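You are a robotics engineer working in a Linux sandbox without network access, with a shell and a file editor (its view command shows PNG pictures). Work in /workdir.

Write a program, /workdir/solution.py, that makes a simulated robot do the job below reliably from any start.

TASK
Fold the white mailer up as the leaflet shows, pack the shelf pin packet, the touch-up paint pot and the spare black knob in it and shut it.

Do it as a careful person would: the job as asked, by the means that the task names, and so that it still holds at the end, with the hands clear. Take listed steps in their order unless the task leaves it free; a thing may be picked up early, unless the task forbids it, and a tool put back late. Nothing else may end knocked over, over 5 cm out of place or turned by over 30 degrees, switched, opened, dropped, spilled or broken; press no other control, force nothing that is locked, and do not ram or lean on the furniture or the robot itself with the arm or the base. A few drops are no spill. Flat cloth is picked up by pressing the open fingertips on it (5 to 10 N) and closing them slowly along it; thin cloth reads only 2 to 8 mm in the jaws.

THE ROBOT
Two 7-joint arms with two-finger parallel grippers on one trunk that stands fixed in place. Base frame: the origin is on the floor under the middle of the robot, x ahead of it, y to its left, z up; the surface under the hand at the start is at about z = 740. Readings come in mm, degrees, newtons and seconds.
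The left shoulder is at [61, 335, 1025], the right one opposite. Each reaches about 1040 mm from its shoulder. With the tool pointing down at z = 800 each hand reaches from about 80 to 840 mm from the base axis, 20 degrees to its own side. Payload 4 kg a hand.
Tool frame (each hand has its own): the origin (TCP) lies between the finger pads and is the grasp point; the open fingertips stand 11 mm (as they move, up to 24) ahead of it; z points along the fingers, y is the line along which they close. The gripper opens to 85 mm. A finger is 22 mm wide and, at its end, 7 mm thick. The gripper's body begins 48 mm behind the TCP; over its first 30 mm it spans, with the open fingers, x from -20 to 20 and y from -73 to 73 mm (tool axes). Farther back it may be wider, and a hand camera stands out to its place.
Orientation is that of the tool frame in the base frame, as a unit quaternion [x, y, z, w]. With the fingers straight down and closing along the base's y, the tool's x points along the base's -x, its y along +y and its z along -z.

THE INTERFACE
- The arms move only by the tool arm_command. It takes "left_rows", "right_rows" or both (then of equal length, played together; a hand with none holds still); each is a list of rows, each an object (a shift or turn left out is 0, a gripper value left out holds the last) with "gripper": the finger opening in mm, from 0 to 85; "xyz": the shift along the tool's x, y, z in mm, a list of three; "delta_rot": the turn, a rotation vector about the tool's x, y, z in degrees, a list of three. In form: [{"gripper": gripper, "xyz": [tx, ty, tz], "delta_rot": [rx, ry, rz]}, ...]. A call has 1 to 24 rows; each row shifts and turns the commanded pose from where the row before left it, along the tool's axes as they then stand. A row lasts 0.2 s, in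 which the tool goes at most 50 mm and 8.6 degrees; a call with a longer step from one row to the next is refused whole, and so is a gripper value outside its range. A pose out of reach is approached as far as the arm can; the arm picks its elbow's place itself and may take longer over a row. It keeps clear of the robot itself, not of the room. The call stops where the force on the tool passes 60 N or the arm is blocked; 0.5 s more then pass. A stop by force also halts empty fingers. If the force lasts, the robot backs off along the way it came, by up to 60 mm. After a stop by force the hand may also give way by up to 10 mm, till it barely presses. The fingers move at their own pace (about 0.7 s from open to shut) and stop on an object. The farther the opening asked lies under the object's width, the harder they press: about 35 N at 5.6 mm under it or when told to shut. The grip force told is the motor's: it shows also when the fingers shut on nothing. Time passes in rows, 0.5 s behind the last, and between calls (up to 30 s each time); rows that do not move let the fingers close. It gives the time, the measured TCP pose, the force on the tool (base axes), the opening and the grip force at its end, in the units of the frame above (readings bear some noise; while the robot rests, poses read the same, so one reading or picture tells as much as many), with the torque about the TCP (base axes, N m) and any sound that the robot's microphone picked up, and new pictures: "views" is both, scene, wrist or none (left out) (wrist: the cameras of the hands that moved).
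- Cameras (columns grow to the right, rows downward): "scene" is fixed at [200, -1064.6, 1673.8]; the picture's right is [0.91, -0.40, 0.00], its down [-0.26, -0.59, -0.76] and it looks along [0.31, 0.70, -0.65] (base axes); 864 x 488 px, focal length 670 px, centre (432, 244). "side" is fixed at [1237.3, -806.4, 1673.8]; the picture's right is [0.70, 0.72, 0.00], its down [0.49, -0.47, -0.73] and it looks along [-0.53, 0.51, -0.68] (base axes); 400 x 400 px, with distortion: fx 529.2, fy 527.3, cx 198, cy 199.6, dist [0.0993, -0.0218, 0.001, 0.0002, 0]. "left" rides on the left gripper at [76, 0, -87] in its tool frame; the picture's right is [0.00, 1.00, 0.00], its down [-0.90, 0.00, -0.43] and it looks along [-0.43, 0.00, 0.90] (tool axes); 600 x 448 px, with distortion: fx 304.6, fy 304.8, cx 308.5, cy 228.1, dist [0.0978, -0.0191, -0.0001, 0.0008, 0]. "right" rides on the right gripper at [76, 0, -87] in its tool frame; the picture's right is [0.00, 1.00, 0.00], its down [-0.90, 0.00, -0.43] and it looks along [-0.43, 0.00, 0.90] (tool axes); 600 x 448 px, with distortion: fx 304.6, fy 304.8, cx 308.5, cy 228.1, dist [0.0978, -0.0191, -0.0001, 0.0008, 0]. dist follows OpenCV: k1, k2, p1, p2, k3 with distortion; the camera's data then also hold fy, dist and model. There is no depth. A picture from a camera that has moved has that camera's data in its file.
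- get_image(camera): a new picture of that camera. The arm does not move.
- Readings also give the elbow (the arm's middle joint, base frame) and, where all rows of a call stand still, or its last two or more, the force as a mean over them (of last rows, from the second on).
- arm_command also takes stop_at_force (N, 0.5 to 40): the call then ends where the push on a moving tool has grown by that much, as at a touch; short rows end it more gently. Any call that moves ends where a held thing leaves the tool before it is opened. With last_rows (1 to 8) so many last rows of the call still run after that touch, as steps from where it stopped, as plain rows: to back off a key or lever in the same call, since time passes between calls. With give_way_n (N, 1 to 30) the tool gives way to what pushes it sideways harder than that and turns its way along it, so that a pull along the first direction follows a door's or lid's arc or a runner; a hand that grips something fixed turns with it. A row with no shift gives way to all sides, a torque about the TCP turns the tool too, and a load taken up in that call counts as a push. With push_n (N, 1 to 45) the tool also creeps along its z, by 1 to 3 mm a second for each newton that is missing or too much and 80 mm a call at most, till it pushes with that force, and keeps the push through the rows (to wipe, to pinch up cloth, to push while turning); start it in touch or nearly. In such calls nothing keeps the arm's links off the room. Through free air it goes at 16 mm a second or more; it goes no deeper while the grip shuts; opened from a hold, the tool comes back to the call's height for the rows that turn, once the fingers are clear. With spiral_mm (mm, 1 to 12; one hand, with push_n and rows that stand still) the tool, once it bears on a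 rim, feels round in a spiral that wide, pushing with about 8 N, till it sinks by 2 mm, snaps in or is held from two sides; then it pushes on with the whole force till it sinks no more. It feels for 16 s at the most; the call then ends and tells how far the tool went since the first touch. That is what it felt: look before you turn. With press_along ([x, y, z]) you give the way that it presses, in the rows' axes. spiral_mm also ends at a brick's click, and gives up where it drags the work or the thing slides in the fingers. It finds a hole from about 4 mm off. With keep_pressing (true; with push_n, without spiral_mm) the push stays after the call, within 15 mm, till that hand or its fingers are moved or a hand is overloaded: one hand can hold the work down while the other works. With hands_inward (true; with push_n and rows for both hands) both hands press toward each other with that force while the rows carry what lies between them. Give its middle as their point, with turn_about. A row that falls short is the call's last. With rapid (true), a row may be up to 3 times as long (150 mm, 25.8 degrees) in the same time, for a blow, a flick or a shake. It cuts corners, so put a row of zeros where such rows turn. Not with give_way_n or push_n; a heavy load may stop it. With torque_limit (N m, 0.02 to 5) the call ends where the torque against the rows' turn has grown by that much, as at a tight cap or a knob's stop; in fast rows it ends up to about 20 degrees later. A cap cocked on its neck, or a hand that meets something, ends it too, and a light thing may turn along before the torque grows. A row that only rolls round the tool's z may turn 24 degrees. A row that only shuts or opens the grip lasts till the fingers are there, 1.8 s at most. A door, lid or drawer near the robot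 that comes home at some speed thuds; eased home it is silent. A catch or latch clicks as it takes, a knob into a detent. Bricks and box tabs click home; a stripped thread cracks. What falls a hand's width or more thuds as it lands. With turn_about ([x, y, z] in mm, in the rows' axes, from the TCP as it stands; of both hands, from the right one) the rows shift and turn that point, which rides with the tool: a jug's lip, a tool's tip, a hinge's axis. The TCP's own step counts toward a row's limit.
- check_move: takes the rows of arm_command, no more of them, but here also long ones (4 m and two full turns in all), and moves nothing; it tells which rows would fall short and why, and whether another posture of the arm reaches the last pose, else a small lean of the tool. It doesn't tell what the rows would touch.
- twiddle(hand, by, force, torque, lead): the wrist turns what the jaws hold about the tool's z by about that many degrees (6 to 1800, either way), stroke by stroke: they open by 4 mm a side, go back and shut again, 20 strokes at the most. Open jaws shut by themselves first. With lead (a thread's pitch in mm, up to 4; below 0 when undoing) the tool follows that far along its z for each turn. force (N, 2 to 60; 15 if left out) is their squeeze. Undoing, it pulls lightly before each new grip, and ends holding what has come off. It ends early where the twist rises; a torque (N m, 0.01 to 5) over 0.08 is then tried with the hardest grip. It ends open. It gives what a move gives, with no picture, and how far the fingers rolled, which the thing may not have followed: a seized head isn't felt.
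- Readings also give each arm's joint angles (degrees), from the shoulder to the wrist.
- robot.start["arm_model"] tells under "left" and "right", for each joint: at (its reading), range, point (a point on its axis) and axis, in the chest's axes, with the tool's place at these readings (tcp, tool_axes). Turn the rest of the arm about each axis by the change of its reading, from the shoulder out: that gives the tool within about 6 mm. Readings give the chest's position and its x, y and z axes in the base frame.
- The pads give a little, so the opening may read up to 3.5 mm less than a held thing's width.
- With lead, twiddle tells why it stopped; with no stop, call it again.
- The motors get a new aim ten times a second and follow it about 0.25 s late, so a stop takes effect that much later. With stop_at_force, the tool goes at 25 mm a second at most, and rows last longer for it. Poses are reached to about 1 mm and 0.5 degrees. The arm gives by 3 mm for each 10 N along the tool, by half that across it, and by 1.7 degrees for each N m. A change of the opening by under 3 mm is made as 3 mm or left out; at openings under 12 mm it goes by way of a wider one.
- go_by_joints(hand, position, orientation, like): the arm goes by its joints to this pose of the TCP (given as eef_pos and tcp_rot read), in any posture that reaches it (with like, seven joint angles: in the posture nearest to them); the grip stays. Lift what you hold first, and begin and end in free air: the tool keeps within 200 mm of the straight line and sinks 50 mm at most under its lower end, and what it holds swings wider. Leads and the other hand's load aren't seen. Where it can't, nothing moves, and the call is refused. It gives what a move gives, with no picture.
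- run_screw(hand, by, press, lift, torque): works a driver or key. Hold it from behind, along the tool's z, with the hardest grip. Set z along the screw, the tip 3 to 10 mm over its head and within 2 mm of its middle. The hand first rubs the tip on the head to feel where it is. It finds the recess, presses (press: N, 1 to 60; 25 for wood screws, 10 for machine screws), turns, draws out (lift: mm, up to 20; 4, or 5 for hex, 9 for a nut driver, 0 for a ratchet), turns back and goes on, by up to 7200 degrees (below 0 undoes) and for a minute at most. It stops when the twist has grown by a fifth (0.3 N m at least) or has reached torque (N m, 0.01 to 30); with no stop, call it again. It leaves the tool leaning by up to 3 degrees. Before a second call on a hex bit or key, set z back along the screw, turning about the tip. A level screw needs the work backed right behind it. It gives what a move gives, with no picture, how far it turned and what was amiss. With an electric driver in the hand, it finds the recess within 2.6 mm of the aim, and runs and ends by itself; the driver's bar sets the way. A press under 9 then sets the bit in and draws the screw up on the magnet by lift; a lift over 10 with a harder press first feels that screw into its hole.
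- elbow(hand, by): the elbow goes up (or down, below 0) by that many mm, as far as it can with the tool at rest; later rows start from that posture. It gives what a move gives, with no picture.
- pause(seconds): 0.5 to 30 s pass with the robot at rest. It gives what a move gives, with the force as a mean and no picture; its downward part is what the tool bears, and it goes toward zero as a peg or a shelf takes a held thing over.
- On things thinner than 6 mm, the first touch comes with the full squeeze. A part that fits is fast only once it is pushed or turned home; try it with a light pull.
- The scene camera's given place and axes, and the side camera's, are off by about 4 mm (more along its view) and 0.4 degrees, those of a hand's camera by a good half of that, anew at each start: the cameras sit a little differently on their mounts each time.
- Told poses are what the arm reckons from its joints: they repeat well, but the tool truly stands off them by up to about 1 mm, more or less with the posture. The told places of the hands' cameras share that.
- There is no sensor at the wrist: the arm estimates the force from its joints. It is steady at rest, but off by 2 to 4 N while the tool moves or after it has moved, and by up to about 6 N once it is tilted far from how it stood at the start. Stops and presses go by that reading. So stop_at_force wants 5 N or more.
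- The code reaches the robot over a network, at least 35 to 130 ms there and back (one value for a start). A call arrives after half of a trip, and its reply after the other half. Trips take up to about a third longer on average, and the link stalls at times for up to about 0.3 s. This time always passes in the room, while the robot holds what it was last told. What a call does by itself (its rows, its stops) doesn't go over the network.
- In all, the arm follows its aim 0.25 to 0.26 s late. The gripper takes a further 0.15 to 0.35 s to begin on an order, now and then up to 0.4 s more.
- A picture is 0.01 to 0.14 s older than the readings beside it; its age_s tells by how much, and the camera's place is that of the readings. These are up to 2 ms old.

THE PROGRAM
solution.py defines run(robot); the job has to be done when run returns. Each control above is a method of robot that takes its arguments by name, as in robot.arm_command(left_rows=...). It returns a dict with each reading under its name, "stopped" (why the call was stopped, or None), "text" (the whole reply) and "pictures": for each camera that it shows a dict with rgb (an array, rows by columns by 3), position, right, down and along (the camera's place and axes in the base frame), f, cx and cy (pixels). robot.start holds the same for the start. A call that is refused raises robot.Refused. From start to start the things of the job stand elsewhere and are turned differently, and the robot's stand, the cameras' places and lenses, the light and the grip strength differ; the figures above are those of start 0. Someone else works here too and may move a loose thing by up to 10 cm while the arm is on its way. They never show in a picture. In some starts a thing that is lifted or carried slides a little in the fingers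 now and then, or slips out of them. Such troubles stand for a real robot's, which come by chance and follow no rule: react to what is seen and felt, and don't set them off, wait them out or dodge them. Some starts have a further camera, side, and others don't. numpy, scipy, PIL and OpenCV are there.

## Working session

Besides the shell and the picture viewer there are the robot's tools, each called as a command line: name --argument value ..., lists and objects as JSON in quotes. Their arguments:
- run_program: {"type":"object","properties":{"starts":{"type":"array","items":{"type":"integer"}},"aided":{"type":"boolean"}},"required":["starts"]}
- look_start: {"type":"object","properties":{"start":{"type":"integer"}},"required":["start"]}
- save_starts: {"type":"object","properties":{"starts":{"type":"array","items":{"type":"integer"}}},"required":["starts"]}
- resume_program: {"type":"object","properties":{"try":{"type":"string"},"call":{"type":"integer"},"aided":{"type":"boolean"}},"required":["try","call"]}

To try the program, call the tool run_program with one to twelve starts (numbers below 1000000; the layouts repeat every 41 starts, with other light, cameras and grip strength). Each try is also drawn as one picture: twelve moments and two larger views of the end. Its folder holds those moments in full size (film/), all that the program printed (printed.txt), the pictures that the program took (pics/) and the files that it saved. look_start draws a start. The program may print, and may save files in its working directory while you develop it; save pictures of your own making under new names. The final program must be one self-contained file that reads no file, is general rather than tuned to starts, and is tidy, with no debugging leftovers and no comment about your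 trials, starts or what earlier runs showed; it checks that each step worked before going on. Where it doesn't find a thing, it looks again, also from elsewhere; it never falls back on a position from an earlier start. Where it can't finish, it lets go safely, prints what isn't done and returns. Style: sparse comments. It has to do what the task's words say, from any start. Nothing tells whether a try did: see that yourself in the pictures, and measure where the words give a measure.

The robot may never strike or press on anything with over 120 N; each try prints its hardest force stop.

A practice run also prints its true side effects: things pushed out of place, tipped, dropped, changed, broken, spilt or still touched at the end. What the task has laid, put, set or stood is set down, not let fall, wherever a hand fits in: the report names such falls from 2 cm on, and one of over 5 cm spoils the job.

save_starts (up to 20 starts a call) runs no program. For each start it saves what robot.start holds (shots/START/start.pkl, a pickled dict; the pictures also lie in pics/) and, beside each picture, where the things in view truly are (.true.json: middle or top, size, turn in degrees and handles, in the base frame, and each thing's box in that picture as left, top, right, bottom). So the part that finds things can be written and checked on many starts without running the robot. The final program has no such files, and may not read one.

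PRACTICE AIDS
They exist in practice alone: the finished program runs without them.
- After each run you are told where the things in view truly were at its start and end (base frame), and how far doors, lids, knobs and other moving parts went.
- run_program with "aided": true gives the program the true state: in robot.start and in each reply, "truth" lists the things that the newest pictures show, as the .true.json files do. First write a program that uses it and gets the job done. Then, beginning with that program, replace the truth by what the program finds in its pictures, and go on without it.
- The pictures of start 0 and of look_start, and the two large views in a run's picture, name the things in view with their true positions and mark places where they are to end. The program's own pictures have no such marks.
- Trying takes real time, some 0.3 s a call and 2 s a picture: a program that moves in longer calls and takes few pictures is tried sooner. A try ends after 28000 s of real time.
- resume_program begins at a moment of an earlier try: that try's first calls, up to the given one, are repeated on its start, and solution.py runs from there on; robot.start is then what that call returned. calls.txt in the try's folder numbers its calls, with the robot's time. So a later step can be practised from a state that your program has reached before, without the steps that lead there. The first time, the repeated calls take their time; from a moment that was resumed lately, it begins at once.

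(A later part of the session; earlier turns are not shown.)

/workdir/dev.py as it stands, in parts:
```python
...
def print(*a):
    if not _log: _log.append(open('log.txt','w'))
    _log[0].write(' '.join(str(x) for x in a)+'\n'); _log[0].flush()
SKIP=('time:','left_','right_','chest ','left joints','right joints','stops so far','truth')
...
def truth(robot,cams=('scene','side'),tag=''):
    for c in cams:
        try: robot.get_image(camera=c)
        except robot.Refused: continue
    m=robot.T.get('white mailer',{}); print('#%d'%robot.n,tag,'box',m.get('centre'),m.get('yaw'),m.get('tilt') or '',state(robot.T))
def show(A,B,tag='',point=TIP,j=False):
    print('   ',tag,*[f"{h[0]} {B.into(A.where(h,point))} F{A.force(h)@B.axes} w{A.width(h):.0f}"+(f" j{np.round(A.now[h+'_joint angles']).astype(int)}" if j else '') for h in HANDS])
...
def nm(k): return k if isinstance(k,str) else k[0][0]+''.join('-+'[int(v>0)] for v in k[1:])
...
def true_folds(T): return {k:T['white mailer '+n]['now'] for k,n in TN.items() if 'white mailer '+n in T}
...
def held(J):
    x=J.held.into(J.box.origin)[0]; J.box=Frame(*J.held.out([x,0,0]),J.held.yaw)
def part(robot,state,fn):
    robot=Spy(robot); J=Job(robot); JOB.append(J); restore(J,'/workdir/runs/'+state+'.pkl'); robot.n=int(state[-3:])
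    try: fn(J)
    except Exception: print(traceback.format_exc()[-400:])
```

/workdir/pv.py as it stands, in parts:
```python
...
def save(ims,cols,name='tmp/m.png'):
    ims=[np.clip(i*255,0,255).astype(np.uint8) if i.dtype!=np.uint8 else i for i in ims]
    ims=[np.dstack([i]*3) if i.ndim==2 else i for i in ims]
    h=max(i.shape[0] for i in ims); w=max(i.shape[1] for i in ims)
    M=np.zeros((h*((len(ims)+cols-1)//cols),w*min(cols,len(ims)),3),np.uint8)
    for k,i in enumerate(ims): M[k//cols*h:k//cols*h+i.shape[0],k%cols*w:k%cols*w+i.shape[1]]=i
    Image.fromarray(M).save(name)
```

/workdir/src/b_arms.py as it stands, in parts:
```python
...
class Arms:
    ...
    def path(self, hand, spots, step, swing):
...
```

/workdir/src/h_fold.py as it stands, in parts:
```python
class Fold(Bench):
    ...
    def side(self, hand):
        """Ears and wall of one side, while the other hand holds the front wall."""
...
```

resume_program --try "093_start8" --call 164 --aided true

```text
start 8: the program ran to its end; ended at 501 s after 98 calls; force stops 0; side effects: none; picture: runs/094_start8/film.png
truly, at the start (base frame, mm): white mailer middle [659.0, -74.0, 741.0], turned 146.0 degrees; shelf pin packet middle [665.0, 178.0, 750.0], turned -28.0 degrees; white mailer inside top [657.0, -77.0, 743.0], turned 146.0 degrees; touch-up paint pot middle [465.0, 183.0, 755.0], turned 16.0 degrees; spare black knob middle [742.0, 176.0, 752.0], turned -45.0 degrees; white mailer right lid wing middle [482.0, -162.0, 741.0], turned to 0.0 degrees (shut 90.0, open 0.0); white mailer lid middle [565.0, -216.0, 741.0], turned to -0.0 degrees (shut 90.0, open 0.0); white mailer tuck flap middle [520.0, -283.0, 741.0], turned to -0.0 degrees (shut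 90.0, open 0.0); white mailer back wall middle [611.0, -146.0, 741.0], turned to -0.0 degrees (shut 90.0, open 0.0); white mailer right back ear middle [521.0, -84.0, 741.0], turned to 0.0 degrees (shut 90.0, open 0.0); white mailer left lid wing middle [647.0, -271.0, 741.0], turned to 0.0 degrees (shut 90.0, open 0.0); white mailer left back ear middle [704.0, -205.0, 741.0], turned to 0.0 degrees (shut 90.0, open 0.0); white mailer right outer wall middle [561.0, -8.0, 741.0], turned to -0.0 degrees (shut 90.0, open 0.0); white mailer right wall top middle [533.0, 10.0, 741.0], turned to 0.0 degrees (shut 90.0, open 0.0); white mailer right inner wall middle [506.0, 28.0, 741.0], turned to 0.0 degrees (shut 90.0, open 0.0); white mailer left outer wall middle [757.0, -139.0, 741.0], turned to -0.0 degrees (shut 90.0, open 0.0)
truly, at the end (base frame, mm): white mailer middle [548.0, -135.0, 741.0], turned 90.0 degrees; shelf pin packet middle [665.0, 178.0, 750.0], turned -28.0 degrees; white mailer inside top [544.0, -135.0, 743.0], turned 90.0 degrees; touch-up paint pot middle [465.0, 183.0, 755.0], turned 16.0 degrees; spare black knob middle [742.0, 176.0, 752.0], turned -45.0 degrees; white mailer left wall top middle [548.0, -220.0, 801.0], turned to 90.0 degrees (shut 90.0, open 0.0); white mailer left lid wing middle [486.0, -233.0, 856.0], turned to -2.0 degrees (shut 90.0, open 0.0); white mailer left inner wall middle [548.0, -216.0, 772.0], turned to 89.3 degrees (shut 90.0, open 0.0); white mailer left outer wall middle [548.0, -224.0, 771.0], turned to 89.5 degrees (shut 90.0, open 0.0); white mailer left front ear middle [579.0, -220.0, 770.0], turned to 89.5 degrees (shut 90.0, open 0.0); white mailer left back ear middle [515.0, -220.0, 770.0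], turned to 89.5 degrees (shut 90.0, open 0.0); white mailer lid middle [487.0, -135.0, 855.0], turned to -0.9 degrees (shut 90.0, open 0.0); white mailer front wall middle [604.0, -135.0, 771.0], turned to 90.3 degrees (shut 90.0, open 0.0); white mailer tuck flap middle [483.0, -135.0, 936.0], turned to 0.9 degrees (shut 90.0, open 0.0); white mailer back wall middle [490.0, -135.0, 771.0], turned to 88.2 degrees (shut 90.0, open 0.0); white mailer right lid wing middle [487.0, -36.0, 856.0], turned to 0.2 degrees (shut 90.0, open 0.0)
truly, parts that move: white mailer right lid wing turns from 90 (shut) to 0 (open) degrees: 0 at the start, 0 to 0.6 on the way, 0.2 at the end; white mailer lid turns from 90 (shut) to 0 (open) degrees: -0 at the start, -5.8 to 9.8 on the way, -0.9 at the end; white mailer tuck flap turns from 90 (shut) to 0 (open) degrees: -0 at the start, -0 to 2.8 on the way, 0.9 at the end; white mailer back wall turns from 90 (shut) to 0 (open) degrees: -0 at the start, -0 to 154.5 on the way, 88.2 at the end; white mailer right back ear turns from 90 (shut) to 0 (open) degrees: 0 at the start, -53.1 to 0.6 on the way, -28.6 at the end; white mailer left lid wing turns from 90 (shut) to 0 (open) degrees: 0 at the start, -15.5 to 0.3 on the way, -2 at the end; white mailer left back ear turns from 90 (shut) to 0 (open) degrees: 0 at the start, -53.1 to 158.9 on the way, 89.5 at the end; white mailer right outer wall turns from 90 (shut) to 0 (open) degrees: -0 at the start, -0.4 to 4.5 on the way, 0.5 at the end
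```

```bash
cd /workdir && cat runs/094_start8/log.txt | cut -c1-220; awk '$3!="get_image" && $4!="get_image"{printf "%s:%.1f ",$1,$2-p} {p=$2}' runs/094_start8/calls.txt | cut -d' ' -f150-; echo; sed -n 164,206p runs/093_start8/calls.txt | awk '{printf "%s:%.1f ",$1,$2-p; p=$2}'
```

```text
 T#166 roll_i 254 box [1 1 2] 0  e--=93 e-+=93 back=83
 T#170 roll_i 254 r[-199.9   65.4  222.5] F[-2  1  1] w80.0 box [1 1 2] 0  e--=93 e-+=93 back=83
 T#173 roll_i 254 r[-139.5   64.9  161.9] F[0 0 0] w80.0 box [1 1 2] 0  e--=93 e-+=93 back=83
 T#176 roll_i 254 r[-99.5  65.2 122.2] F[-1  0  1] w80.0 box [1 1 2] 0  e--=93 e-+=93 back=83
 T#179 roll_i 254 r[-99.9  65.5 122.3] F[-2  2  1] w2.7 box [1 0 2] 0  e--=93 e-+=93 back=87
 T#182 roll_i 254 r[-99.9  72.5 121.7] F[2 0 1] w3.1 box [0 1 2] 0  e--=93 e-+=93 back=87
 T#185 roll_i 254 r[-100.6   69.5  122.7] F[-1  1  0] w30.0 box [1 1 1] 0  e--=93 e-+=93 back=85
 T#188 roll_i 254 r[-200.   65.  223.] F[ 0 -1  1] w30.0 box [1 1 2] 0  e--=93 e-+=93 back=85
 T#190 roll_i 256 box [1 1 2] 0  e--=93 e-+=93 back=85
 T#193 roll_i 256 r[-199.3    0.2  100.2] F[-1  0 -1] w26.1 box [1 1 2] 0  t-=0 i-=-0 e--=93 e-+=93 back=85
 T#196 roll_i 256 r[-134.8    0.5   22.3] F[-1  0  1] w26.1 box [1 1 2] 0  o-=0 t-=0 i-=-0 e--=93 e-+=93 back=85
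 T#199 roll_i 256 r[-120.8    0.4   22.8] F[0 0 0] w26.1 box [1 1 2] 0  o-=0 t-=0 i-=-0 e--=93 e-+=93 back=85
 T#202 roll_i 256 r[-210.6   -0.1  101.1] F[-2  0  0] w26.1 box [1 1 2] 0  o-=0 t-=0 i-=-0 e--=93 e-+=93 back=85
 T#204 roll_i 257 box [1 1 2] 0  o-=0 t-=0 i-=-0 e--=93 e-+=93 back=85
 T#207 roll_i 257 r[-248.8    0.4  105.8] F[-2  1  0] w3.9 box [1 1 2] 0  o-=0 t-=0 i-=-0 e--=93 e-+=93 back=84
 T#210 roll_i 258 l[ 47.  -57.4  47.1] F[-3 -1  2] w2.7 box [ 2  0 20] 0 9 o-=0 t-=0 i-=-0 e--=93 e-+=93 back=84
 T#213 roll_i 259 r[-244.6   -0.3   18.8] F[0 0 1] w3.9 box [ 2  0 20] 0 9 o-=0 t-=0 i-=-0 e--=93 e-+=93 back=84
 T#216 roll_i 260 r[-196.5    0.2   18.7] F[ 0 -1  0] w3.9 box [ 2  0 21] 0 9 o-=1 t-=0 i-=0 e--=93 e-+=93 back=84
 T#219 roll_i 261 l[ 42.2 -57.2  31.9] F[-1 -2  3] w2.7 box [1 1 2] 0  o-=14 t-=8 i-=7 e--=93 e-+=93 back=84
 T#224 roll_i 262 r[-73.7   0.8  69.5] F[-3 -1  2] w52.3 box [1 1 2] -1  o-=90 t-=46 i-=12 e--=93 e-+=93 back=84
 T#227 roll_i 267 r[-72.   -0.2  35.2] F[ 0 -2  2] w52.6 box [1 1 1] 0  o-=90 t-=94 i-=25 e--=93 e-+=94 back=85
 T#230 lock_w 277 r[-73.7   0.3  21. ] F[2 0 1] w37.1 box [0 1 2] 0  o-=89 t-=98 i-=48 e--=93 e-+=90 back=86
 T#233 lock_w 279 r[-76.1   0.8   7.5] F[ 1 -1  2] w33.5 box [0 0 2] 0  o-=89 t-=98 i-=59 e--=90 e-+=90 back=86
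 T#236 lock_w 281 r[-81.7   0.3  12.5] F[ 3  0 -3] w18.3 box [-1  0  3] 0 1 o-=89 t-=76 i-=94 e--=90 e-+=89 back=86
 T#239 lock_w 282 r[-84.4   0.6  13.5] F[ 0  0 -2] w9.4 box [1 0 3] 0 1 o-=90 t-=71 i-=109 e--=90 e-+=90 back=86
 T#242 lock_w 287 r[-85.3   0.4  14.6] F[ 1 -2  1] w24.6 box [1 1 2] 0  o-=90 t-=79 i-=100 e--=90 e-+=90 back=86
 T#245 lock_w 288 r[-85.    0.2  80.6] F[ 0 -2 -1] w24.6 box [1 1 2] 0  o-=90 t-=79 i-=100 e--=90 e-+=90 back=86
 T#248 lock_w 292 r[-81.9 -11.9  80.1] F[ 1 -1  0] w4.7 box [1 1 2] 0  o-=90 t-=80 i-=100 e--=90 e-+=90 back=86
   note #249 lock_wall ['heard: click, click']
 T#251 lock_w 294 r[-82.1 -11.9  62.2] F[-1  1 10] w0.0 box [1 1 1] 0  o-=90 t-=84 i-=96 e--=90 e-+=90 back=86
 T#256 lock_w 296 r[-81.4 -11.9  93.1] F[ 1 -1 -1] w3.9 box [1 0 3] 0  o-=90 t-=90 i-=89 e--=90 e-+=90 back=86
 T#259 let_go 188 l[ 42.2 -57.4  33.4] F[ 0 -1  1] w24.2 box [1 0 1] 0  o-=90 t-=90 i-=89 e--=90 e-+=90 back=86
 T#262 let_go 189 l[128.4 -56.9 156.8] F[-1 -2  3] w24.2 box [1 0 1] 0  o-=90 t-=90 i-=89 e--=90 e-+=90 back=88
174:1.6 177:1.8 180:2.3 183:1.0 186:2.8 191:2.4 194:1.2 197:2.6 200:1.2 205:5.0 208:1.5 211:1.2 214:1.6 217:2.4 220:5.4 221:5.4 222:1.4 225:4.0 228:1.9 231:1.9 234:2.8 237:1.4 240:1.2 243:1.4 246:2.0 249:2.7 252:2.2 253:1.3 254:2.1 257:1.2 260:2.2 

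164:415.6 165:5.6 166:4.4 167:1.2 168:1.6 169:2.0 170:2.4 171:1.5 172:2.8 173:2.3 174:1.2 175:2.6 176:1.2 177:5.1 178:1.4 179:1.2 180:1.5 181:1.4 182:5.9 183:5.4 184:1.4 185:4.0 186:1.9 187:2.0 188:3.5 189:1.1 190:0.8 191:1.3 192:1.7 193:2.0 194:2.8 195:1.6 196:2.2 197:2.2 198:1.8 199:1.7 200:2.1 201:2.2 202:1.8 203:3.0 204:2.3 205:1.8 206:3.4 
```

```bash
cd /workdir && cat > solution.py <<'E'
import sys; sys.path.insert(0,'/workdir'); import dev
from dev import *
def run(robot):
    def f(J):
        held(J); R=J.robot
        print(R.start['text'][-700:])
        truth(R); show(J.arms,J.box); T=R.T; print({nm(k):round(v) for k,v in true_folds(T).items()})
        R.get_image(camera='right'); R.get_image(camera='left')
    dev.part(robot,'093_start8/state_164',f)
E
```

```text
(no output)
```

resume_program --try "093_start8" --call 191 --aided true

```text
start 8: the program ran to its end; ended at 483 s after 4 calls; force stops 0; side effects: spares box front is still touched; spares box left inner is still touched; picture: runs/095_start8/film.png
truly, at the start (base frame, mm): white mailer middle [659.0, -74.0, 741.0], turned 146.0 degrees; shelf pin packet middle [665.0, 178.0, 750.0], turned -28.0 degrees; white mailer inside top [657.0, -77.0, 743.0], turned 146.0 degrees; touch-up paint pot middle [465.0, 183.0, 755.0], turned 16.0 degrees; spare black knob middle [742.0, 176.0, 752.0], turned -45.0 degrees; white mailer right lid wing middle [482.0, -162.0, 741.0], turned to 0.0 degrees (shut 90.0, open 0.0); white mailer lid middle [565.0, -216.0, 741.0], turned to -0.0 degrees (shut 90.0, open 0.0); white mailer tuck flap middle [520.0, -283.0, 741.0], turned to -0.0 degrees (shut 90.0, open 0.0); white mailer back wall middle [611.0, -146.0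, 741.0], turned to -0.0 degrees (shut 90.0, open 0.0); white mailer right back ear middle [521.0, -84.0, 741.0], turned to 0.0 degrees (shut 90.0, open 0.0); white mailer left lid wing middle [647.0, -271.0, 741.0], turned to 0.0 degrees (shut 90.0, open 0.0); white mailer left back ear middle [704.0, -205.0, 741.0], turned to 0.0 degrees (shut 90.0, open 0.0); white mailer right outer wall middle [561.0, -8.0, 741.0], turned to -0.0 degrees (shut 90.0, open 0.0); white mailer right wall top middle [533.0, 10.0, 741.0], turned to 0.0 degrees (shut 90.0, open 0.0); white mailer right inner wall middle [506.0, 28.0, 741.0], turned to 0.0 degrees (shut 90.0, open 0.0); white mailer left outer wall middle [757.0, -139.0, 741.0], turned to -0.0 degrees (shut 90.0, open 0.0)
truly, at the end (base frame, mm): white mailer middle [547.0, -138.0, 748.0], turned 90.0 degrees; shelf pin packet middle [665.0, 178.0, 750.0], turned -28.0 degrees; white mailer inside top [543.0, -138.0, 749.0], turned 90.0 degrees; touch-up paint pot middle [465.0, 183.0, 755.0], turned 16.0 degrees; spare black knob middle [742.0, 176.0, 752.0], turned -45.0 degrees; white mailer left outer wall middle [548.0, -226.0, 780.0], turned to 89.2 degrees (shut 90.0, open 0.0); white mailer left inner wall middle [548.0, -215.0, 783.0], turned to 101.9 degrees (shut 90.0, open 0.0); white mailer left front ear middle [579.0, -223.0, 777.0], turned to 89.5 degrees (shut 90.0, open 0.0); white mailer left back ear middle [514.0, -222.0, 781.0], turned to 89.6 degrees (shut 90.0, open 0.0); white mailer left wall top middle [549.0, -222.0, 811.0], turned to 68.0 degrees (shut 90.0, open 0.0); white mailer right front ear middle [617.0, -32.0, 770.0], turned to -32.9 degrees (shut 90.0, open 0.0); white mailer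 front wall middle [604.0, -137.0, 775.0], turned to 91.4 degrees (shut 90.0, open 0.0); white mailer right outer wall middle [547.0, -20.0, 744.0], turned to 0.9 degrees (shut 90.0, open 0.0); white mailer back wall middle [489.0, -137.0, 779.0], turned to 85.4 degrees (shut 90.0, open 0.0); white mailer left lid wing middle [484.0, -233.0, 867.0], turned to -1.5 degrees (shut 90.0, open 0.0); white mailer right wall top middle [547.0, 12.0, 744.0], turned to 1.2 degrees (shut 90.0, open 0.0)
truly, parts that move: white mailer right lid wing turns from 90 (shut) to 0 (open) degrees: 0 at the start, 0 to 0.2 on the way, 0.2 at the end; white mailer lid turns from 90 (shut) to 0 (open) degrees: -0 at the start, -2.8 to 0.6 on the way, -1 at the end; white mailer tuck flap turns from 90 (shut) to 0 (open) degrees: -0 at the start, -0 to 0.9 on the way, 0.9 at the end; white mailer back wall turns from 90 (shut) to 0 (open) degrees: -0 at the start, -0 to 86.8 on the way, 85.4 at the end; white mailer right back ear turns from 90 (shut) to 0 (open) degrees: 0 at the start, -28.7 to 0 on the way, -28.1 at the end; white mailer left lid wing turns from 90 (shut) to 0 (open) degrees: 0 at the start, -15.2 to 0.7 on the way, -1.5 at the end; white mailer left back ear turns from 90 (shut) to 0 (open) degrees: 0 at the start, 0 to 93.4 on the way, 89.6 at the end; white mailer right outer wall turns from 90 (shut) to 0 (open) degrees: -0 at the start, -0 to 4.4 on the way, 0.9 at the end
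```

```bash
cd /workdir && cat runs/095_start8/log.txt | cut -c1-260; ls runs/095_start8/pics | tail -5
```

```text
 0.673, -0.216, -0.217]
left_force: [0.9, -3.4, 3.3]
left_ft_torque: [-0.2, 0.23, 0.0]
left_gripper_width: 3.1
left_gripper_force: 24.1
left_joint angles: [-4.1, 76.6, -67.7, 71.9, 46.3, 43.8, 40.5]
left_elbow: [466.0, 369.1, 1128.0]
right_eef_pos: [547.5, -221.2, 777.1]
right_tcp_rot: [1.0, 0.002, -0.003, -0.004]
right_force: [0.2, 1.9, -3.3]
right_ft_torque: [-0.11, 0.21, -0.01]
right_gripper_width: 24.6
right_gripper_force: 0.2
right_joint angles: [0.9, 46.4, -18.2, 94.1, 18.6, 42.7, -27.4]
right_elbow: [362.9, -331.1, 1316.1]
right joints allow a turn about the tool's z of: [210.0, -240.0]
chest position: [-0.0, 0.1, 1024.8]
chest axes: [[1.0, 0.0, 0.0], [0.0, 1.0, 0.0], [0.0, 0.0, 1.0]]
#166  box [547.0, -138.0, 748.0] 90.0 3 bw=85 fw=91 Lbe=90 Lfe=90 Liw=102 Low=89 Lwt=68 Rfe=-33
     l [ 40.3 -56.8  34.9] F[-3.4 -0.9  3.3] w3 r [-85.2   0.6  13.1] F[ 1.9 -0.2 -3.3] w25
{'front': 91, 'back': 85, 'o+': 1, 't+': 1, 'e+-': -33, 'o-': 89, 't-': 68, 'i-': 102, 'w-': -2, 'e--': 90, 'e-+': 90}
233_side.png
234_right.json
234_right.png
235_left.json
235_left.png
```

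```bash
cd /workdir && ./M 'runs/095_start8/pics/23[2-5]*.png'; cat M mont.py | head -40
```

```text
4 (1554, 584)
#!/usr/bin/env python
import sys,glob,os
from PIL import Image,ImageDraw
a=sys.argv[1:]; cols=3; sc=0.6; crop=None
while a and a[0].startswith('-') and a[0][1].isalpha():
    if a[0]=='-c': cols=int(a[1])
    if a[0]=='-s': sc=float(a[1])
    if a[0]=='-b': crop=tuple(map(int,a[1].split(',')))
    a=a[2:]
fs=[]
for p in a: fs+=sorted(glob.glob(p))
ims=[Image.open(f).convert('RGB') for f in fs]
if crop: ims=[i.crop(crop) for i in ims]
ims=[i.resize((int(i.width*sc),int(i.height*sc)),Image.LANCZOS) for i in ims]
w=max(i.width for i in ims);h=max(i.height for i in ims)
M=Image.new('RGB',(w*min(cols,len(ims)),h*((len(ims)+cols-1)//cols)))
for k,(i,f) in enumerate(zip(ims,fs)):
    ImageDraw.Draw(i).text((2,2),f.replace('runs/','').replace('pics/','')[:-4],fill=(255,0,0)); M.paste(i,(k%cols*w,k//cols*h))
M.save('/workdir/tmp/m.png'); print(len(ims),M.size)
import sys
from PIL import Image, ImageDraw
def mont(files,out,cols=3,scale=1.0,labels=None):
    ims=[Image.open(f).convert('RGB') if isinstance(f,str) else Image.fromarray(f) for f in files]
    ims=[i.resize((int(i.width*scale),int(i.height*scale)),Image.LANCZOS) for i in ims]
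    w=max(i.width for i in ims);h=max(i.height for i in ims)
    rows=(len(ims)+cols-1)//cols
    M=Image.new('RGB',(w*cols,h*rows))
    for k,i in enumerate(ims):
        M.paste(i,(k%cols*w,k//cols*h))
        ImageDraw.Draw(M).text((k%cols*w+3,k//cols*h+3),labels[k] if labels else (files[k][-30:] if isinstance(files[k],str) else str(k)),fill=(255,255,0))
    M.save(out)
if __name__=='__main__':
    mont(sys.argv[4:],sys.argv[1],int(sys.argv[2]),float(sys.argv[3]))
```

View /workdir/tmp/m.png

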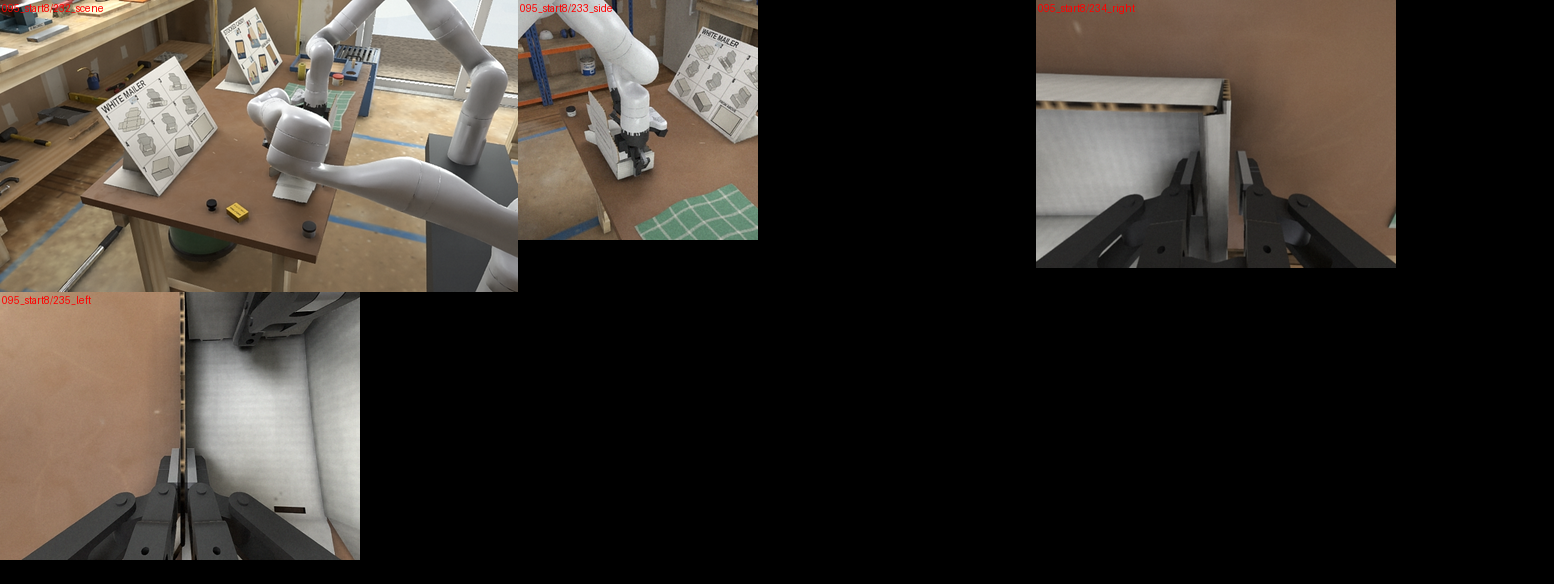

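```bash
cd /workdir && python - <<'E'
from PIL import Image
a=Image.open('runs/095_start8/pics/234_right.png').crop((200,100,420,448)).resize((550,870),Image.LANCZOS)
b=Image.open('runs/095_start8/pics/235_left.png').crop((290,0,600,160)).resize((930,480),Image.LANCZOS)
c=Image.open('runs/095_start8/pics/233_side.png').crop((120,190,270,310)).resize((480,384),Image.LANCZOS)
m=Image.new('RGB',(1480,870)); m.paste(a,(0,0)); m.paste(b,(550,0)); m.paste(c,(550,485)); m.save('tmp/m.png')
E
```

```text
(no output)
```

View /workdir/tmp/m.png

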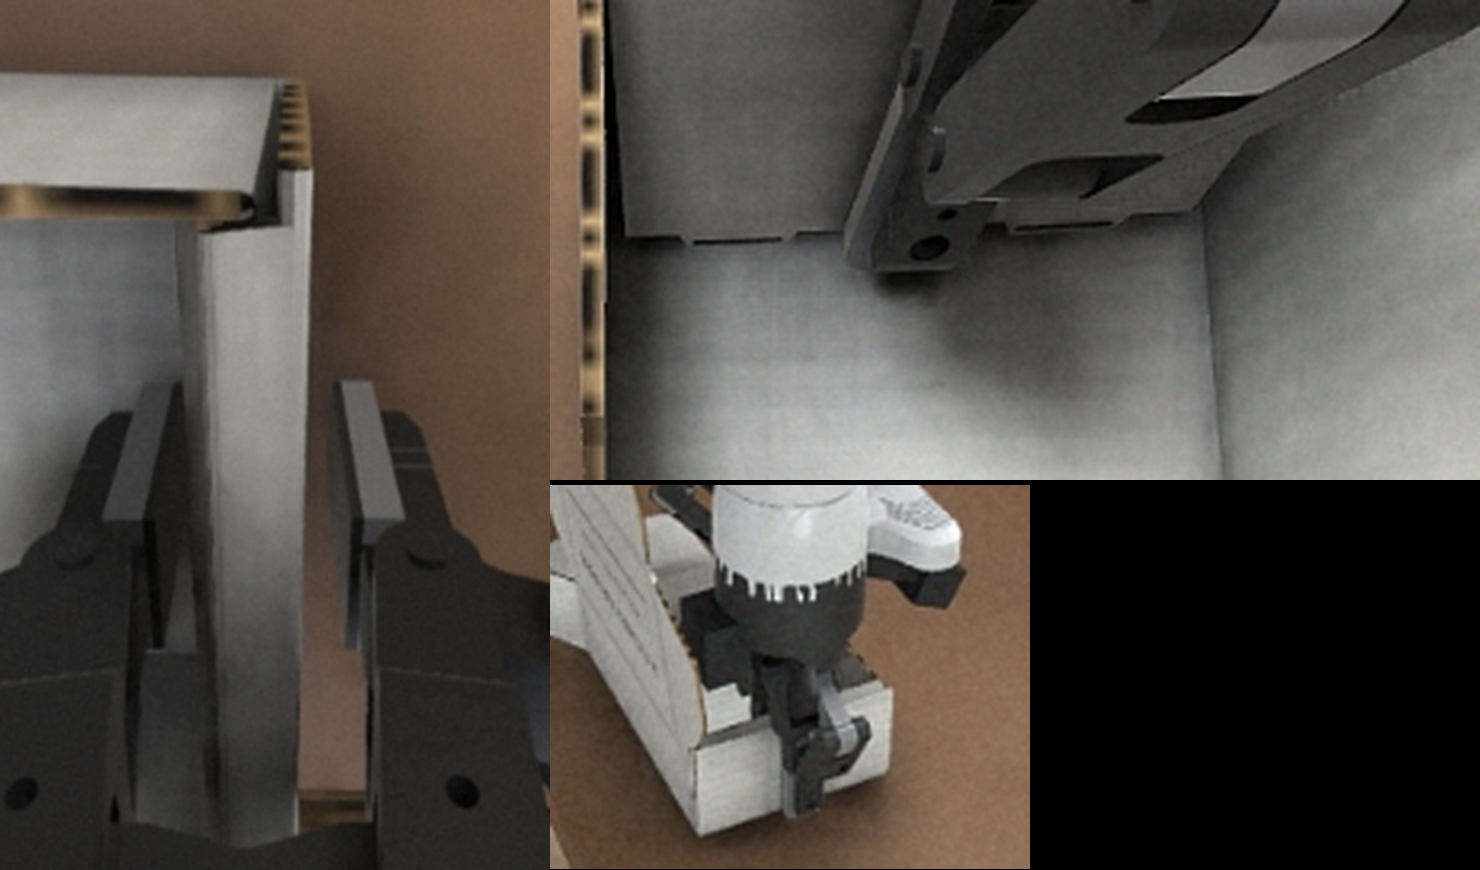

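```bash
cd /workdir && cat > solution.py <<'E'
import sys; sys.path.insert(0,'/workdir'); import dev
from dev import *
def run(robot):
    dev.VERBOSE=1
    def f(J):
        held(J); R=J.robot; A=J.arms; hand='right'; at=partial(J.astride,-1)
        def st(t):
            truth(R,tag=t); show(A,J.box)
        print([l for l in R.start['text'].split('\n') if not l.startswith(SKIP)])
        st('start')
        for z in (11,8,5):
            J.go(hand,at(84.5,z,0),step=2); st(f'down{z}')
        J.go(hand,at(84.5,5,14)); st('open14')
        J.go(hand,at(84.5,5,24)); st('open24')
        J.go(hand,at(85,80),step=20); st('up')
    dev.part(robot,'093_start8/state_164',f)
E
```

```text
(no output)
```

resume_program --try "093_start8" --call 190 --aided true

```text
start 8: the program ran to its end; ended at 489 s after 20 calls; force stops 0; side effects: spares box front is still touched; spares box left side is still touched; spares box left inner is still touched; picture: runs/096_start8/film.png
truly, at the start (base frame, mm): white mailer middle [659.0, -74.0, 741.0], turned 146.0 degrees; shelf pin packet middle [665.0, 178.0, 750.0], turned -28.0 degrees; white mailer inside top [657.0, -77.0, 743.0], turned 146.0 degrees; touch-up paint pot middle [465.0, 183.0, 755.0], turned 16.0 degrees; spare black knob middle [742.0, 176.0, 752.0], turned -45.0 degrees; white mailer right lid wing middle [482.0, -162.0, 741.0], turned to 0.0 degrees (shut 90.0, open 0.0); white mailer lid middle [565.0, -216.0, 741.0], turned to -0.0 degrees (shut 90.0, open 0.0); white mailer tuck flap middle [520.0, -283.0, 741.0], turned to -0.0 degrees (shut 90.0, open 0.0); white mailer back wall middle [611.0, -146.0, 741.0], turned to -0.0 degrees (shut 90.0, open 0.0);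 white mailer right back ear middle [521.0, -84.0, 741.0], turned to 0.0 degrees (shut 90.0, open 0.0); white mailer left lid wing middle [647.0, -271.0, 741.0], turned to 0.0 degrees (shut 90.0, open 0.0); white mailer left back ear middle [704.0, -205.0, 741.0], turned to 0.0 degrees (shut 90.0, open 0.0); white mailer right outer wall middle [561.0, -8.0, 741.0], turned to -0.0 degrees (shut 90.0, open 0.0); white mailer right wall top middle [533.0, 10.0, 741.0], turned to 0.0 degrees (shut 90.0, open 0.0); white mailer right inner wall middle [506.0, 28.0, 741.0], turned to 0.0 degrees (shut 90.0, open 0.0); white mailer left outer wall middle [757.0, -139.0, 741.0], turned to -0.0 degrees (shut 90.0, open 0.0)
truly, at the end (base frame, mm): white mailer middle [545.0, -153.0, 788.0], turned 90.0 degrees; shelf pin packet middle [665.0, 178.0, 750.0], turned -28.0 degrees; white mailer inside top [541.0, -153.0, 789.0], turned 90.0 degrees; touch-up paint pot middle [465.0, 183.0, 755.0], turned 16.0 degrees; spare black knob middle [742.0, 176.0, 752.0], turned -45.0 degrees; white mailer left outer wall middle [547.0, -224.0, 849.0], turned to 88.7 degrees (shut 90.0, open 0.0); white mailer left inner wall middle [547.0, -207.0, 850.0], turned to 110.3 degrees (shut 90.0, open 0.0); white mailer left front ear middle [577.0, -222.0, 844.0], turned to 89.5 degrees (shut 90.0, open 0.0); white mailer left back ear middle [513.0, -220.0, 850.0], turned to 89.3 degrees (shut 90.0, open 0.0); white mailer left wall top middle [548.0, -210.0, 878.0], turned to 48.9 degrees (shut 90.0, open 0.0); white mailer front wall middle [602.0, -143.0, 812.0], turned to 91.6 degrees (shut 90.0, open 0.0); white mailer right front ear middle [616.0, -46.0, 771.0], turned to -32.6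 degrees (shut 90.0, open 0.0); white mailer right outer wall middle [546.0, -42.0, 749.0], turned to 13.0 degrees (shut 90.0, open 0.0); white mailer back wall middle [488.0, -141.0, 818.0], turned to 85.2 degrees (shut 90.0, open 0.0); white mailer left lid wing middle [483.0, -199.0, 934.0], turned to -1.5 degrees (shut 90.0, open 0.0); white mailer right wall top middle [546.0, -10.0, 744.0], turned to 5.1 degrees (shut 90.0, open 0.0)
truly, parts that move: white mailer right lid wing turns from 90 (shut) to 0 (open) degrees: 0 at the start, 0 to 0.2 on the way, 0.2 at the end; white mailer lid turns from 90 (shut) to 0 (open) degrees: -0 at the start, -2.8 to 0.6 on the way, -1 at the end; white mailer tuck flap turns from 90 (shut) to 0 (open) degrees: -0 at the start, -0 to 0.9 on the way, 0.9 at the end; white mailer back wall turns from 90 (shut) to 0 (open) degrees: -0 at the start, -0 to 86.8 on the way, 85.2 at the end; white mailer right back ear turns from 90 (shut) to 0 (open) degrees: 0 at the start, -28.7 to 0 on the way, -28.1 at the end; white mailer left lid wing turns from 90 (shut) to 0 (open) degrees: 0 at the start, -15.2 to 0.7 on the way, -1.5 at the end; white mailer left back ear turns from 90 (shut) to 0 (open) degrees: 0 at the start, 0 to 93.4 on the way, 89.3 at the end; white mailer right outer wall turns from 90 (shut) to 0 (open) degrees: -0 at the start, -0 to 13 on the way, 13 at the end
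```

```bash
cd /workdir && ./L | cut -c1-200
```

```text
[]
#166 start box [547.0, -136.0, 749.0] 90.0 2 bw=85 fw=91 Lbe=90 Lfe=90 Liw=111 Low=90 Lwt=69 Rfe=-33
     l [ 42.  -57.   36.5] F[0.  0.  7.6] w3 r [-85.4   1.   12.2] F[-0.2 -1.  -6.2] w9
#169 down11 box [548.0, -135.0, 748.0] 90.0 2 
     l [ 42.5 -57.8  36. ] F[ 0.7 -1.7  6.3] w3 r [-84.6   0.2  11.6] F[-1.   0.4 -5.4] w9
#172 down8 box [549.0, -135.0, 746.0] 90.0 2 
     l [ 42.7 -58.3  34.1] F[ 0.4 -0.1  6.1] w3 r [-84.2  -0.2   9. ] F[-0.1  1.  -3.6] w9
#175 down5 box [548.0, -135.0, 744.0] 90.0 2 
     l [ 42.5 -58.   32.2] F[ 0.5 -2.4  3.6] w3 r [-84.4   0.    6.3] F[ 0.2  1.7 -0.9] w9
#178 open14 box [547.0, -137.0, 744.0] 90.0 1 Liw=104
     l [ 40.8 -56.1  32.7] F[-0.7 -1.   2.5] w3 r [-83.2  -0.2   7.1] F[ 1.   0.6 -0.2] w15
#181 open24 box [547.0, -137.0, 744.0] 90.0 1 Liw=99
     l [ 40.9 -56.2  32.7] F[-0.6 -0.8  2.8] w3 r [-83.1  -0.2   7. ] F[0.6 0.6 0. ] w24
#184 up box [545.0, -153.0, 788.0] 90.0 23 Liw=110 Lwt=49 Row=13 Rwt=5
     l [ 33.6 -55.7  53.6] F[-6.1  3.6 25.4] w3 r [-85.1   0.8  79.2] F[  5.5  -5.9 -20.3] w30
```

```bash
cd /workdir && ls runs/096_start8/pics | tail -14; ls runs/096_start8/film; python - <<'E'
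from PIL import Image
import glob
fs=sorted(glob.glob('runs/096_start8/pics/*side.png'))[-7:]
m=Image.new('RGB',(4*390,2*420))
for k,f in enumerate(fs):
    m.paste(Image.open(f).crop((130,160,260,300)).resize((390,420),Image.LANCZOS),(k%4*390,k//4*420))
m.save('tmp/m.png')
E
```

```text
241_side.json
241_side.png
243_scene.json
243_scene.png
244_side.json
244_side.png
246_scene.json
246_scene.png
247_side.json
247_side.png
249_scene.json
249_scene.png
250_side.json
250_side.png
00_415s.png
01_439s.png
02_466s.png
03_481s.png
04_482s.png
05_483s.png
06_483s.png
07_485s.png
08_486s.png
09_488s.png
10_489s.png
11_489s.png
```

View /workdir/tmp/m.png

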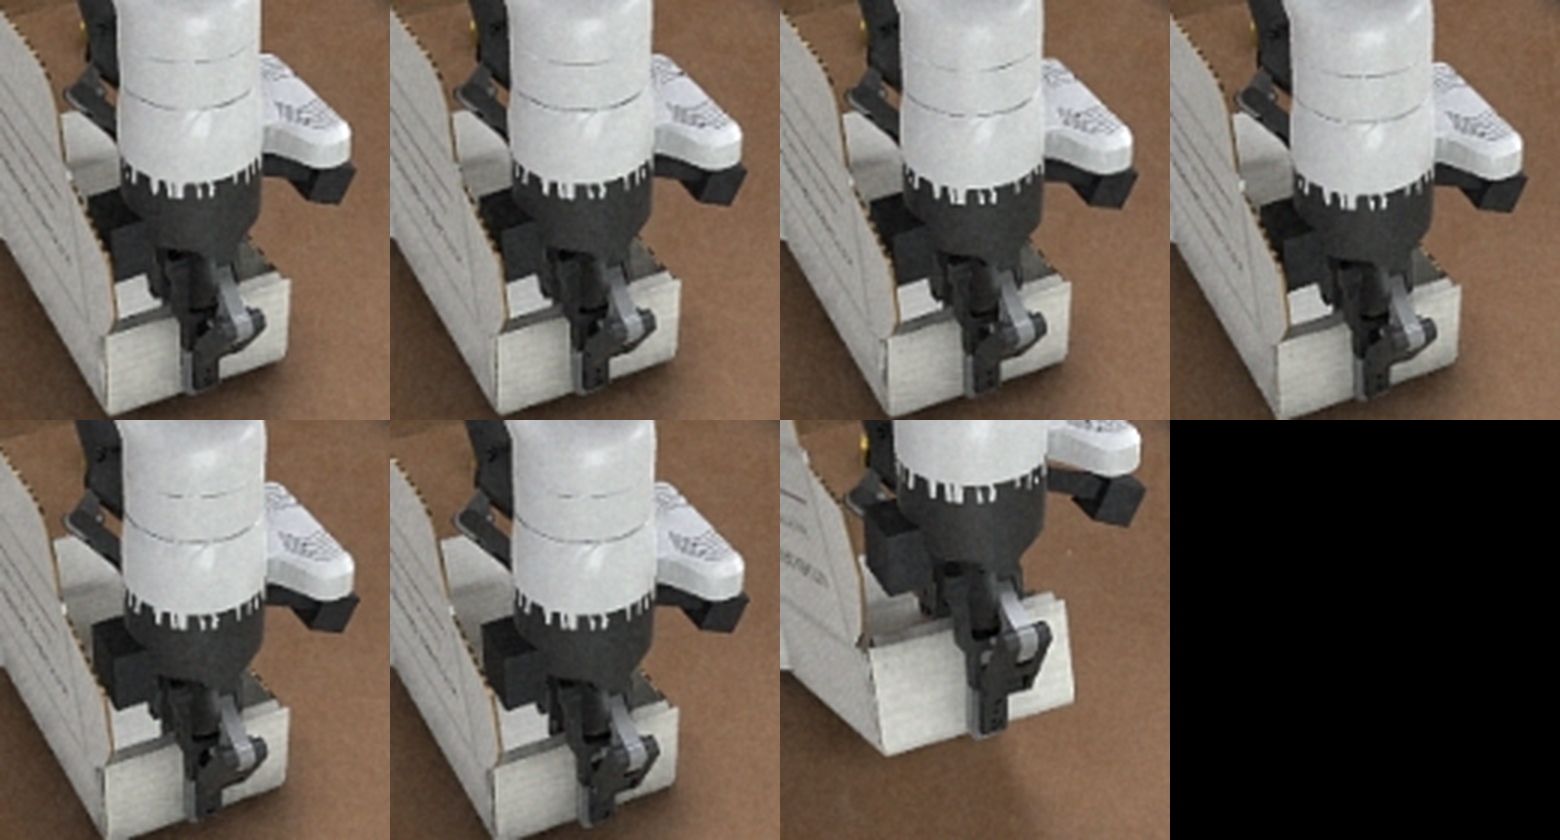

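```bash
cd /workdir && cat > solution.py <<'E'
import sys; sys.path.insert(0,'/workdir'); import dev
from dev import *
def run(robot):
    dev.VERBOSE=1
    def f(J):
        held(J); R=J.robot; A=J.arms; hand='right'; at=partial(J.astride,-1)
        def st(t):
            truth(R,('side',),tag=t); show(A,J.box); R.get_image(camera='right'); R.get_image(camera='left')
        st('start')
        J.go(hand,at(84.5,8,0),step=2)
        J.go(hand,at(84.5,8,24)); st('open24')
        J.go(hand,at(84.5,20),step=3); st('up')
        J.go(hand,at(84.5,20,44)); st('open44')
        J.go(hand,at(84.5,40),step=3); st('up')
    dev.part(robot,'093_start8/state_164',f)
E
```

```text
(no output)
```

resume_program --try "093_start8" --call 190 --aided true

```text
start 8: the program ran to its end; ended at 489 s after 20 calls; force stops 0; side effects: spares box front is still touched; spares box left inner is still touched; picture: runs/097_start8/film.png
truly, at the start (base frame, mm): white mailer middle [659.0, -74.0, 741.0], turned 146.0 degrees; shelf pin packet middle [665.0, 178.0, 750.0], turned -28.0 degrees; white mailer inside top [657.0, -77.0, 743.0], turned 146.0 degrees; touch-up paint pot middle [465.0, 183.0, 755.0], turned 16.0 degrees; spare black knob middle [742.0, 176.0, 752.0], turned -45.0 degrees; white mailer right lid wing middle [482.0, -162.0, 741.0], turned to 0.0 degrees (shut 90.0, open 0.0); white mailer lid middle [565.0, -216.0, 741.0], turned to -0.0 degrees (shut 90.0, open 0.0); white mailer tuck flap middle [520.0, -283.0, 741.0], turned to -0.0 degrees (shut 90.0, open 0.0); white mailer back wall middle [611.0, -146.0, 741.0], turned to -0.0 degrees (shut 90.0, open 0.0); white mailer right back ear middle [521.0, -84.0, 741.0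], turned to 0.0 degrees (shut 90.0, open 0.0); white mailer left lid wing middle [647.0, -271.0, 741.0], turned to 0.0 degrees (shut 90.0, open 0.0); white mailer left back ear middle [704.0, -205.0, 741.0], turned to 0.0 degrees (shut 90.0, open 0.0); white mailer right outer wall middle [561.0, -8.0, 741.0], turned to -0.0 degrees (shut 90.0, open 0.0); white mailer right wall top middle [533.0, 10.0, 741.0], turned to 0.0 degrees (shut 90.0, open 0.0); white mailer right inner wall middle [506.0, 28.0, 741.0], turned to 0.0 degrees (shut 90.0, open 0.0); white mailer left outer wall middle [757.0, -139.0, 741.0], turned to -0.0 degrees (shut 90.0, open 0.0)
truly, at the end (base frame, mm): white mailer middle [547.0, -136.0, 742.0], turned 90.0 degrees; shelf pin packet middle [665.0, 178.0, 750.0], turned -28.0 degrees; white mailer inside top [543.0, -136.0, 744.0], turned 90.0 degrees; touch-up paint pot middle [465.0, 183.0, 755.0], turned 16.0 degrees; spare black knob middle [742.0, 176.0, 752.0], turned -45.0 degrees; white mailer left wall top middle [546.0, -227.0, 804.0], turned to 60.5 degrees (shut 90.0, open 0.0); white mailer left inner wall middle [546.0, -202.0, 788.0], turned to 73.2 degrees (shut 90.0, open 0.0); white mailer left outer wall middle [546.0, -227.0, 773.0], turned to 84.4 degrees (shut 90.0, open 0.0); white mailer left front ear middle [578.0, -222.0, 772.0], turned to 89.1 degrees (shut 90.0, open 0.0); white mailer left back ear middle [512.0, -221.0, 773.0], turned to 88.7 degrees (shut 90.0, open 0.0); white mailer right front ear middle [617.0, -31.0, 770.0], turned to -32.9 degrees (shut 90.0, open 0.0); white mailer front wall middle [603.0, -136.0, 772.0], turned to 89.9 degrees (shut 90.0, open 0.0); white mailer left lid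 wing middle [479.0, -234.0, 858.0], turned to -1.5 degrees (shut 90.0, open 0.0); white mailer right outer wall middle [547.0, -18.0, 742.0], turned to 0.8 degrees (shut 90.0, open 0.0); white mailer back wall middle [488.0, -136.0, 772.0], turned to 85.4 degrees (shut 90.0, open 0.0); white mailer lid middle [480.0, -135.0, 856.0], turned to -0.7 degrees (shut 90.0, open 0.0)
truly, parts that move: white mailer right lid wing turns from 90 (shut) to 0 (open) degrees: 0 at the start, 0 to 0 on the way, 0 at the end; white mailer lid turns from 90 (shut) to 0 (open) degrees: -0 at the start, -0.7 to -0 on the way, -0.7 at the end; white mailer tuck flap turns from 90 (shut) to 0 (open) degrees: -0 at the start, -0 to -0 on the way, -0 at the end; white mailer back wall turns from 90 (shut) to 0 (open) degrees: -0 at the start, -0 to 85.4 on the way, 85.4 at the end; white mailer right back ear turns from 90 (shut) to 0 (open) degrees: 0 at the start, 0 to 0 on the way, 0 at the end; white mailer left lid wing turns from 90 (shut) to 0 (open) degrees: 0 at the start, -1.5 to 0 on the way, -1.5 at the end; white mailer left back ear turns from 90 (shut) to 0 (open) degrees: 0 at the start, 0 to 89.6 on the way, 88.7 at the end; white mailer right outer wall turns from 90 (shut) to 0 (open) degrees: -0 at the start, -0 to 0.9 on the way, 0.8 at the end
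```

```bash
cd /workdir && ./L | cut -c1-200; python - <<'E'
from PIL import Image
import glob
m=Image.new('RGB',(5*320,2*400))
for k,f in enumerate(sorted(glob.glob('runs/097_start8/pics/*right.png'))[-5:]):
    m.paste(Image.open(f).crop((200,150,400,400)).resize((320,400),Image.LANCZOS),(k*320,0))
for k,f in enumerate(sorted(glob.glob('runs/097_start8/pics/*left.png'))[-5:]):
    m.paste(Image.open(f).crop((350,0,470,150)).resize((320,400),Image.LANCZOS).point(lambda v:255*(v/255)**0.7),(k*320,400))
m.save('tmp/m.png')
E
```

```text
#165 start box [547.0, -136.0, 749.0] 90.0 2 bw=85 fw=91 Lbe=90 Lfe=90 Liw=111 Low=90 Lwt=69 Rfe=-33
     l [ 42.  -57.   36.5] F[0.  0.  7.6] w3 r [-85.4   1.   12.2] F[-0.2 -1.  -6.2] w9
#170 open24 box [546.0, -137.0, 744.0] 90.0 1 Liw=98 Lwt=72
     l [ 41.1 -55.7  32.5] F[-1.8 -0.1  4. ] w3 r [-83.3  -0.6  10.3] F[ 1.4 -1.   0.8] w25
#174 up box [547.0, -137.0, 744.0] 90.0 1 Liw=94
     l [ 40.9 -56.1  32.7] F[-1.4 -0.9  3.8] w3 r [-83.4  -0.4  21.6] F[ 1.1  0.2 -1.2] w25
#178 open44 box [547.0, -136.0, 742.0] 90.0 1 Liw=82
     l [ 41.3 -56.2  32.4] F[-0.3 -1.6  3. ] w3 r [-83.6  -0.4  22.5] F[ 0.6  0.5 -0.4] w44
#182 up box [547.0, -136.0, 743.0] 90.0 1 Liw=73 Low=84 Lwt=60
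     l [ 41.1 -56.1  32.6] F[-1.6 -1.7  2.8] w3 r [-83.9  -0.9  42.6] F[ 1.7 -1.6 -0.5] w44
```

View /workdir/tmp/m.png

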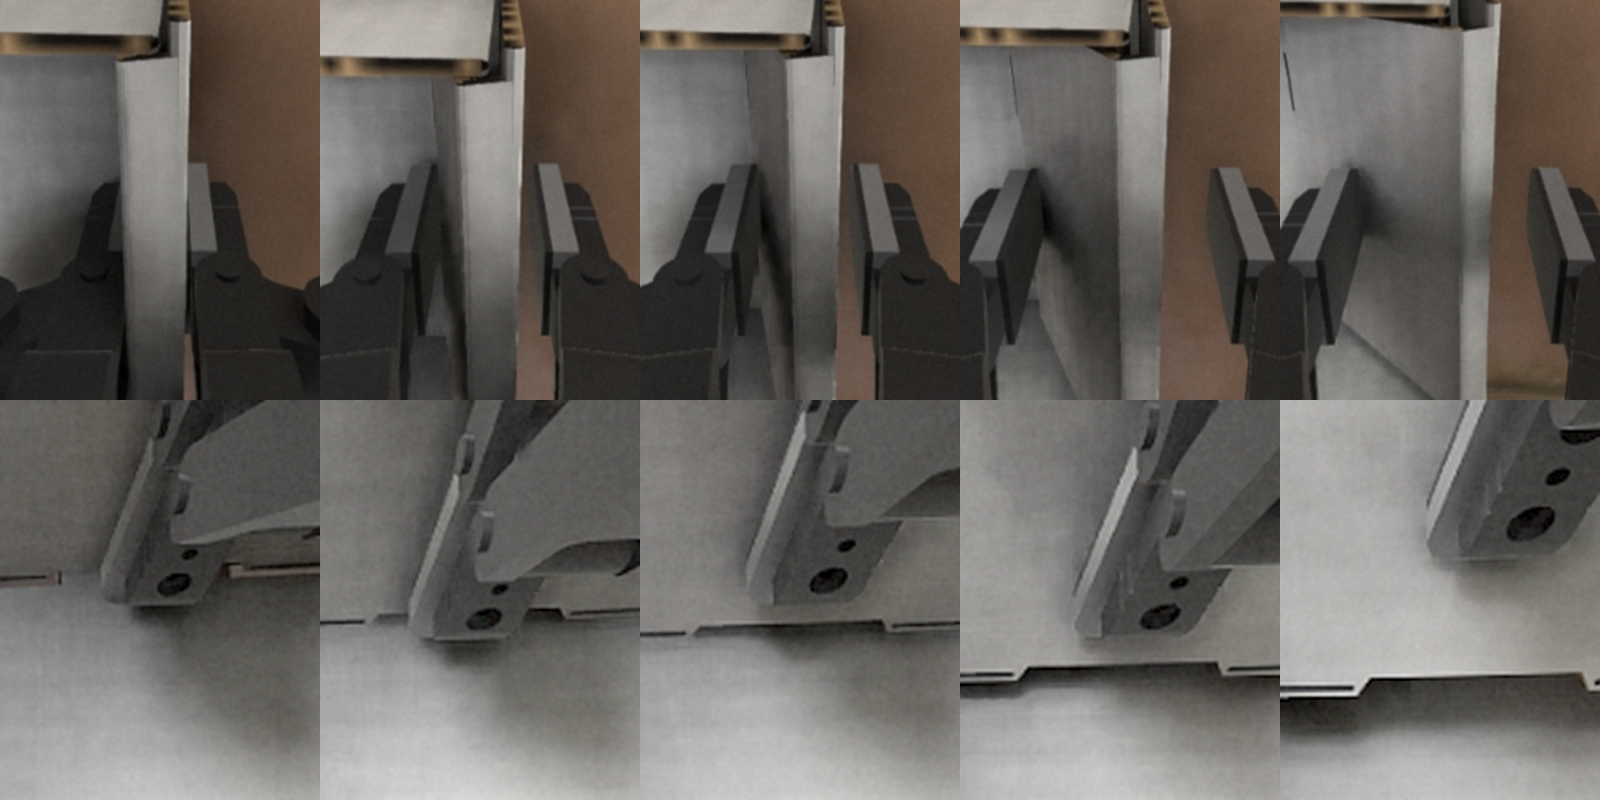

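```bash
cd /workdir && cat > solution.py <<'E'
import sys; sys.path.insert(0,'/workdir'); import dev
from dev import *
def run(robot):
    dev.VERBOSE=1
    def f(J):
        held(J); R=J.robot; A=J.arms; hand='right'; at=partial(J.astride,-1)
        def st(t):
            truth(R,('side',),tag=t); show(A,J.box,'g%.0f'%A.now['right_gripper_force'])
        J.go(hand,at(84.5,8,0),step=2)
        J.go(hand,at(84.5,8,15)); st('open15')
        J.go(hand,at(84.5,28),step=3); st('up')
        J.go(hand,at(84.5,28,8)); st('close8')
        for z in (22,18,14,10):
            J.go(hand,at(84.5,z),step=2); st('down%d'%z)
        J.go(hand,at(84.5,14,24)); st('open')
        J.go(hand,at(84.5,80),step=10); st('up')
    dev.part(robot,'093_start8/state_164',f)
E
```

```text
(no output)
```

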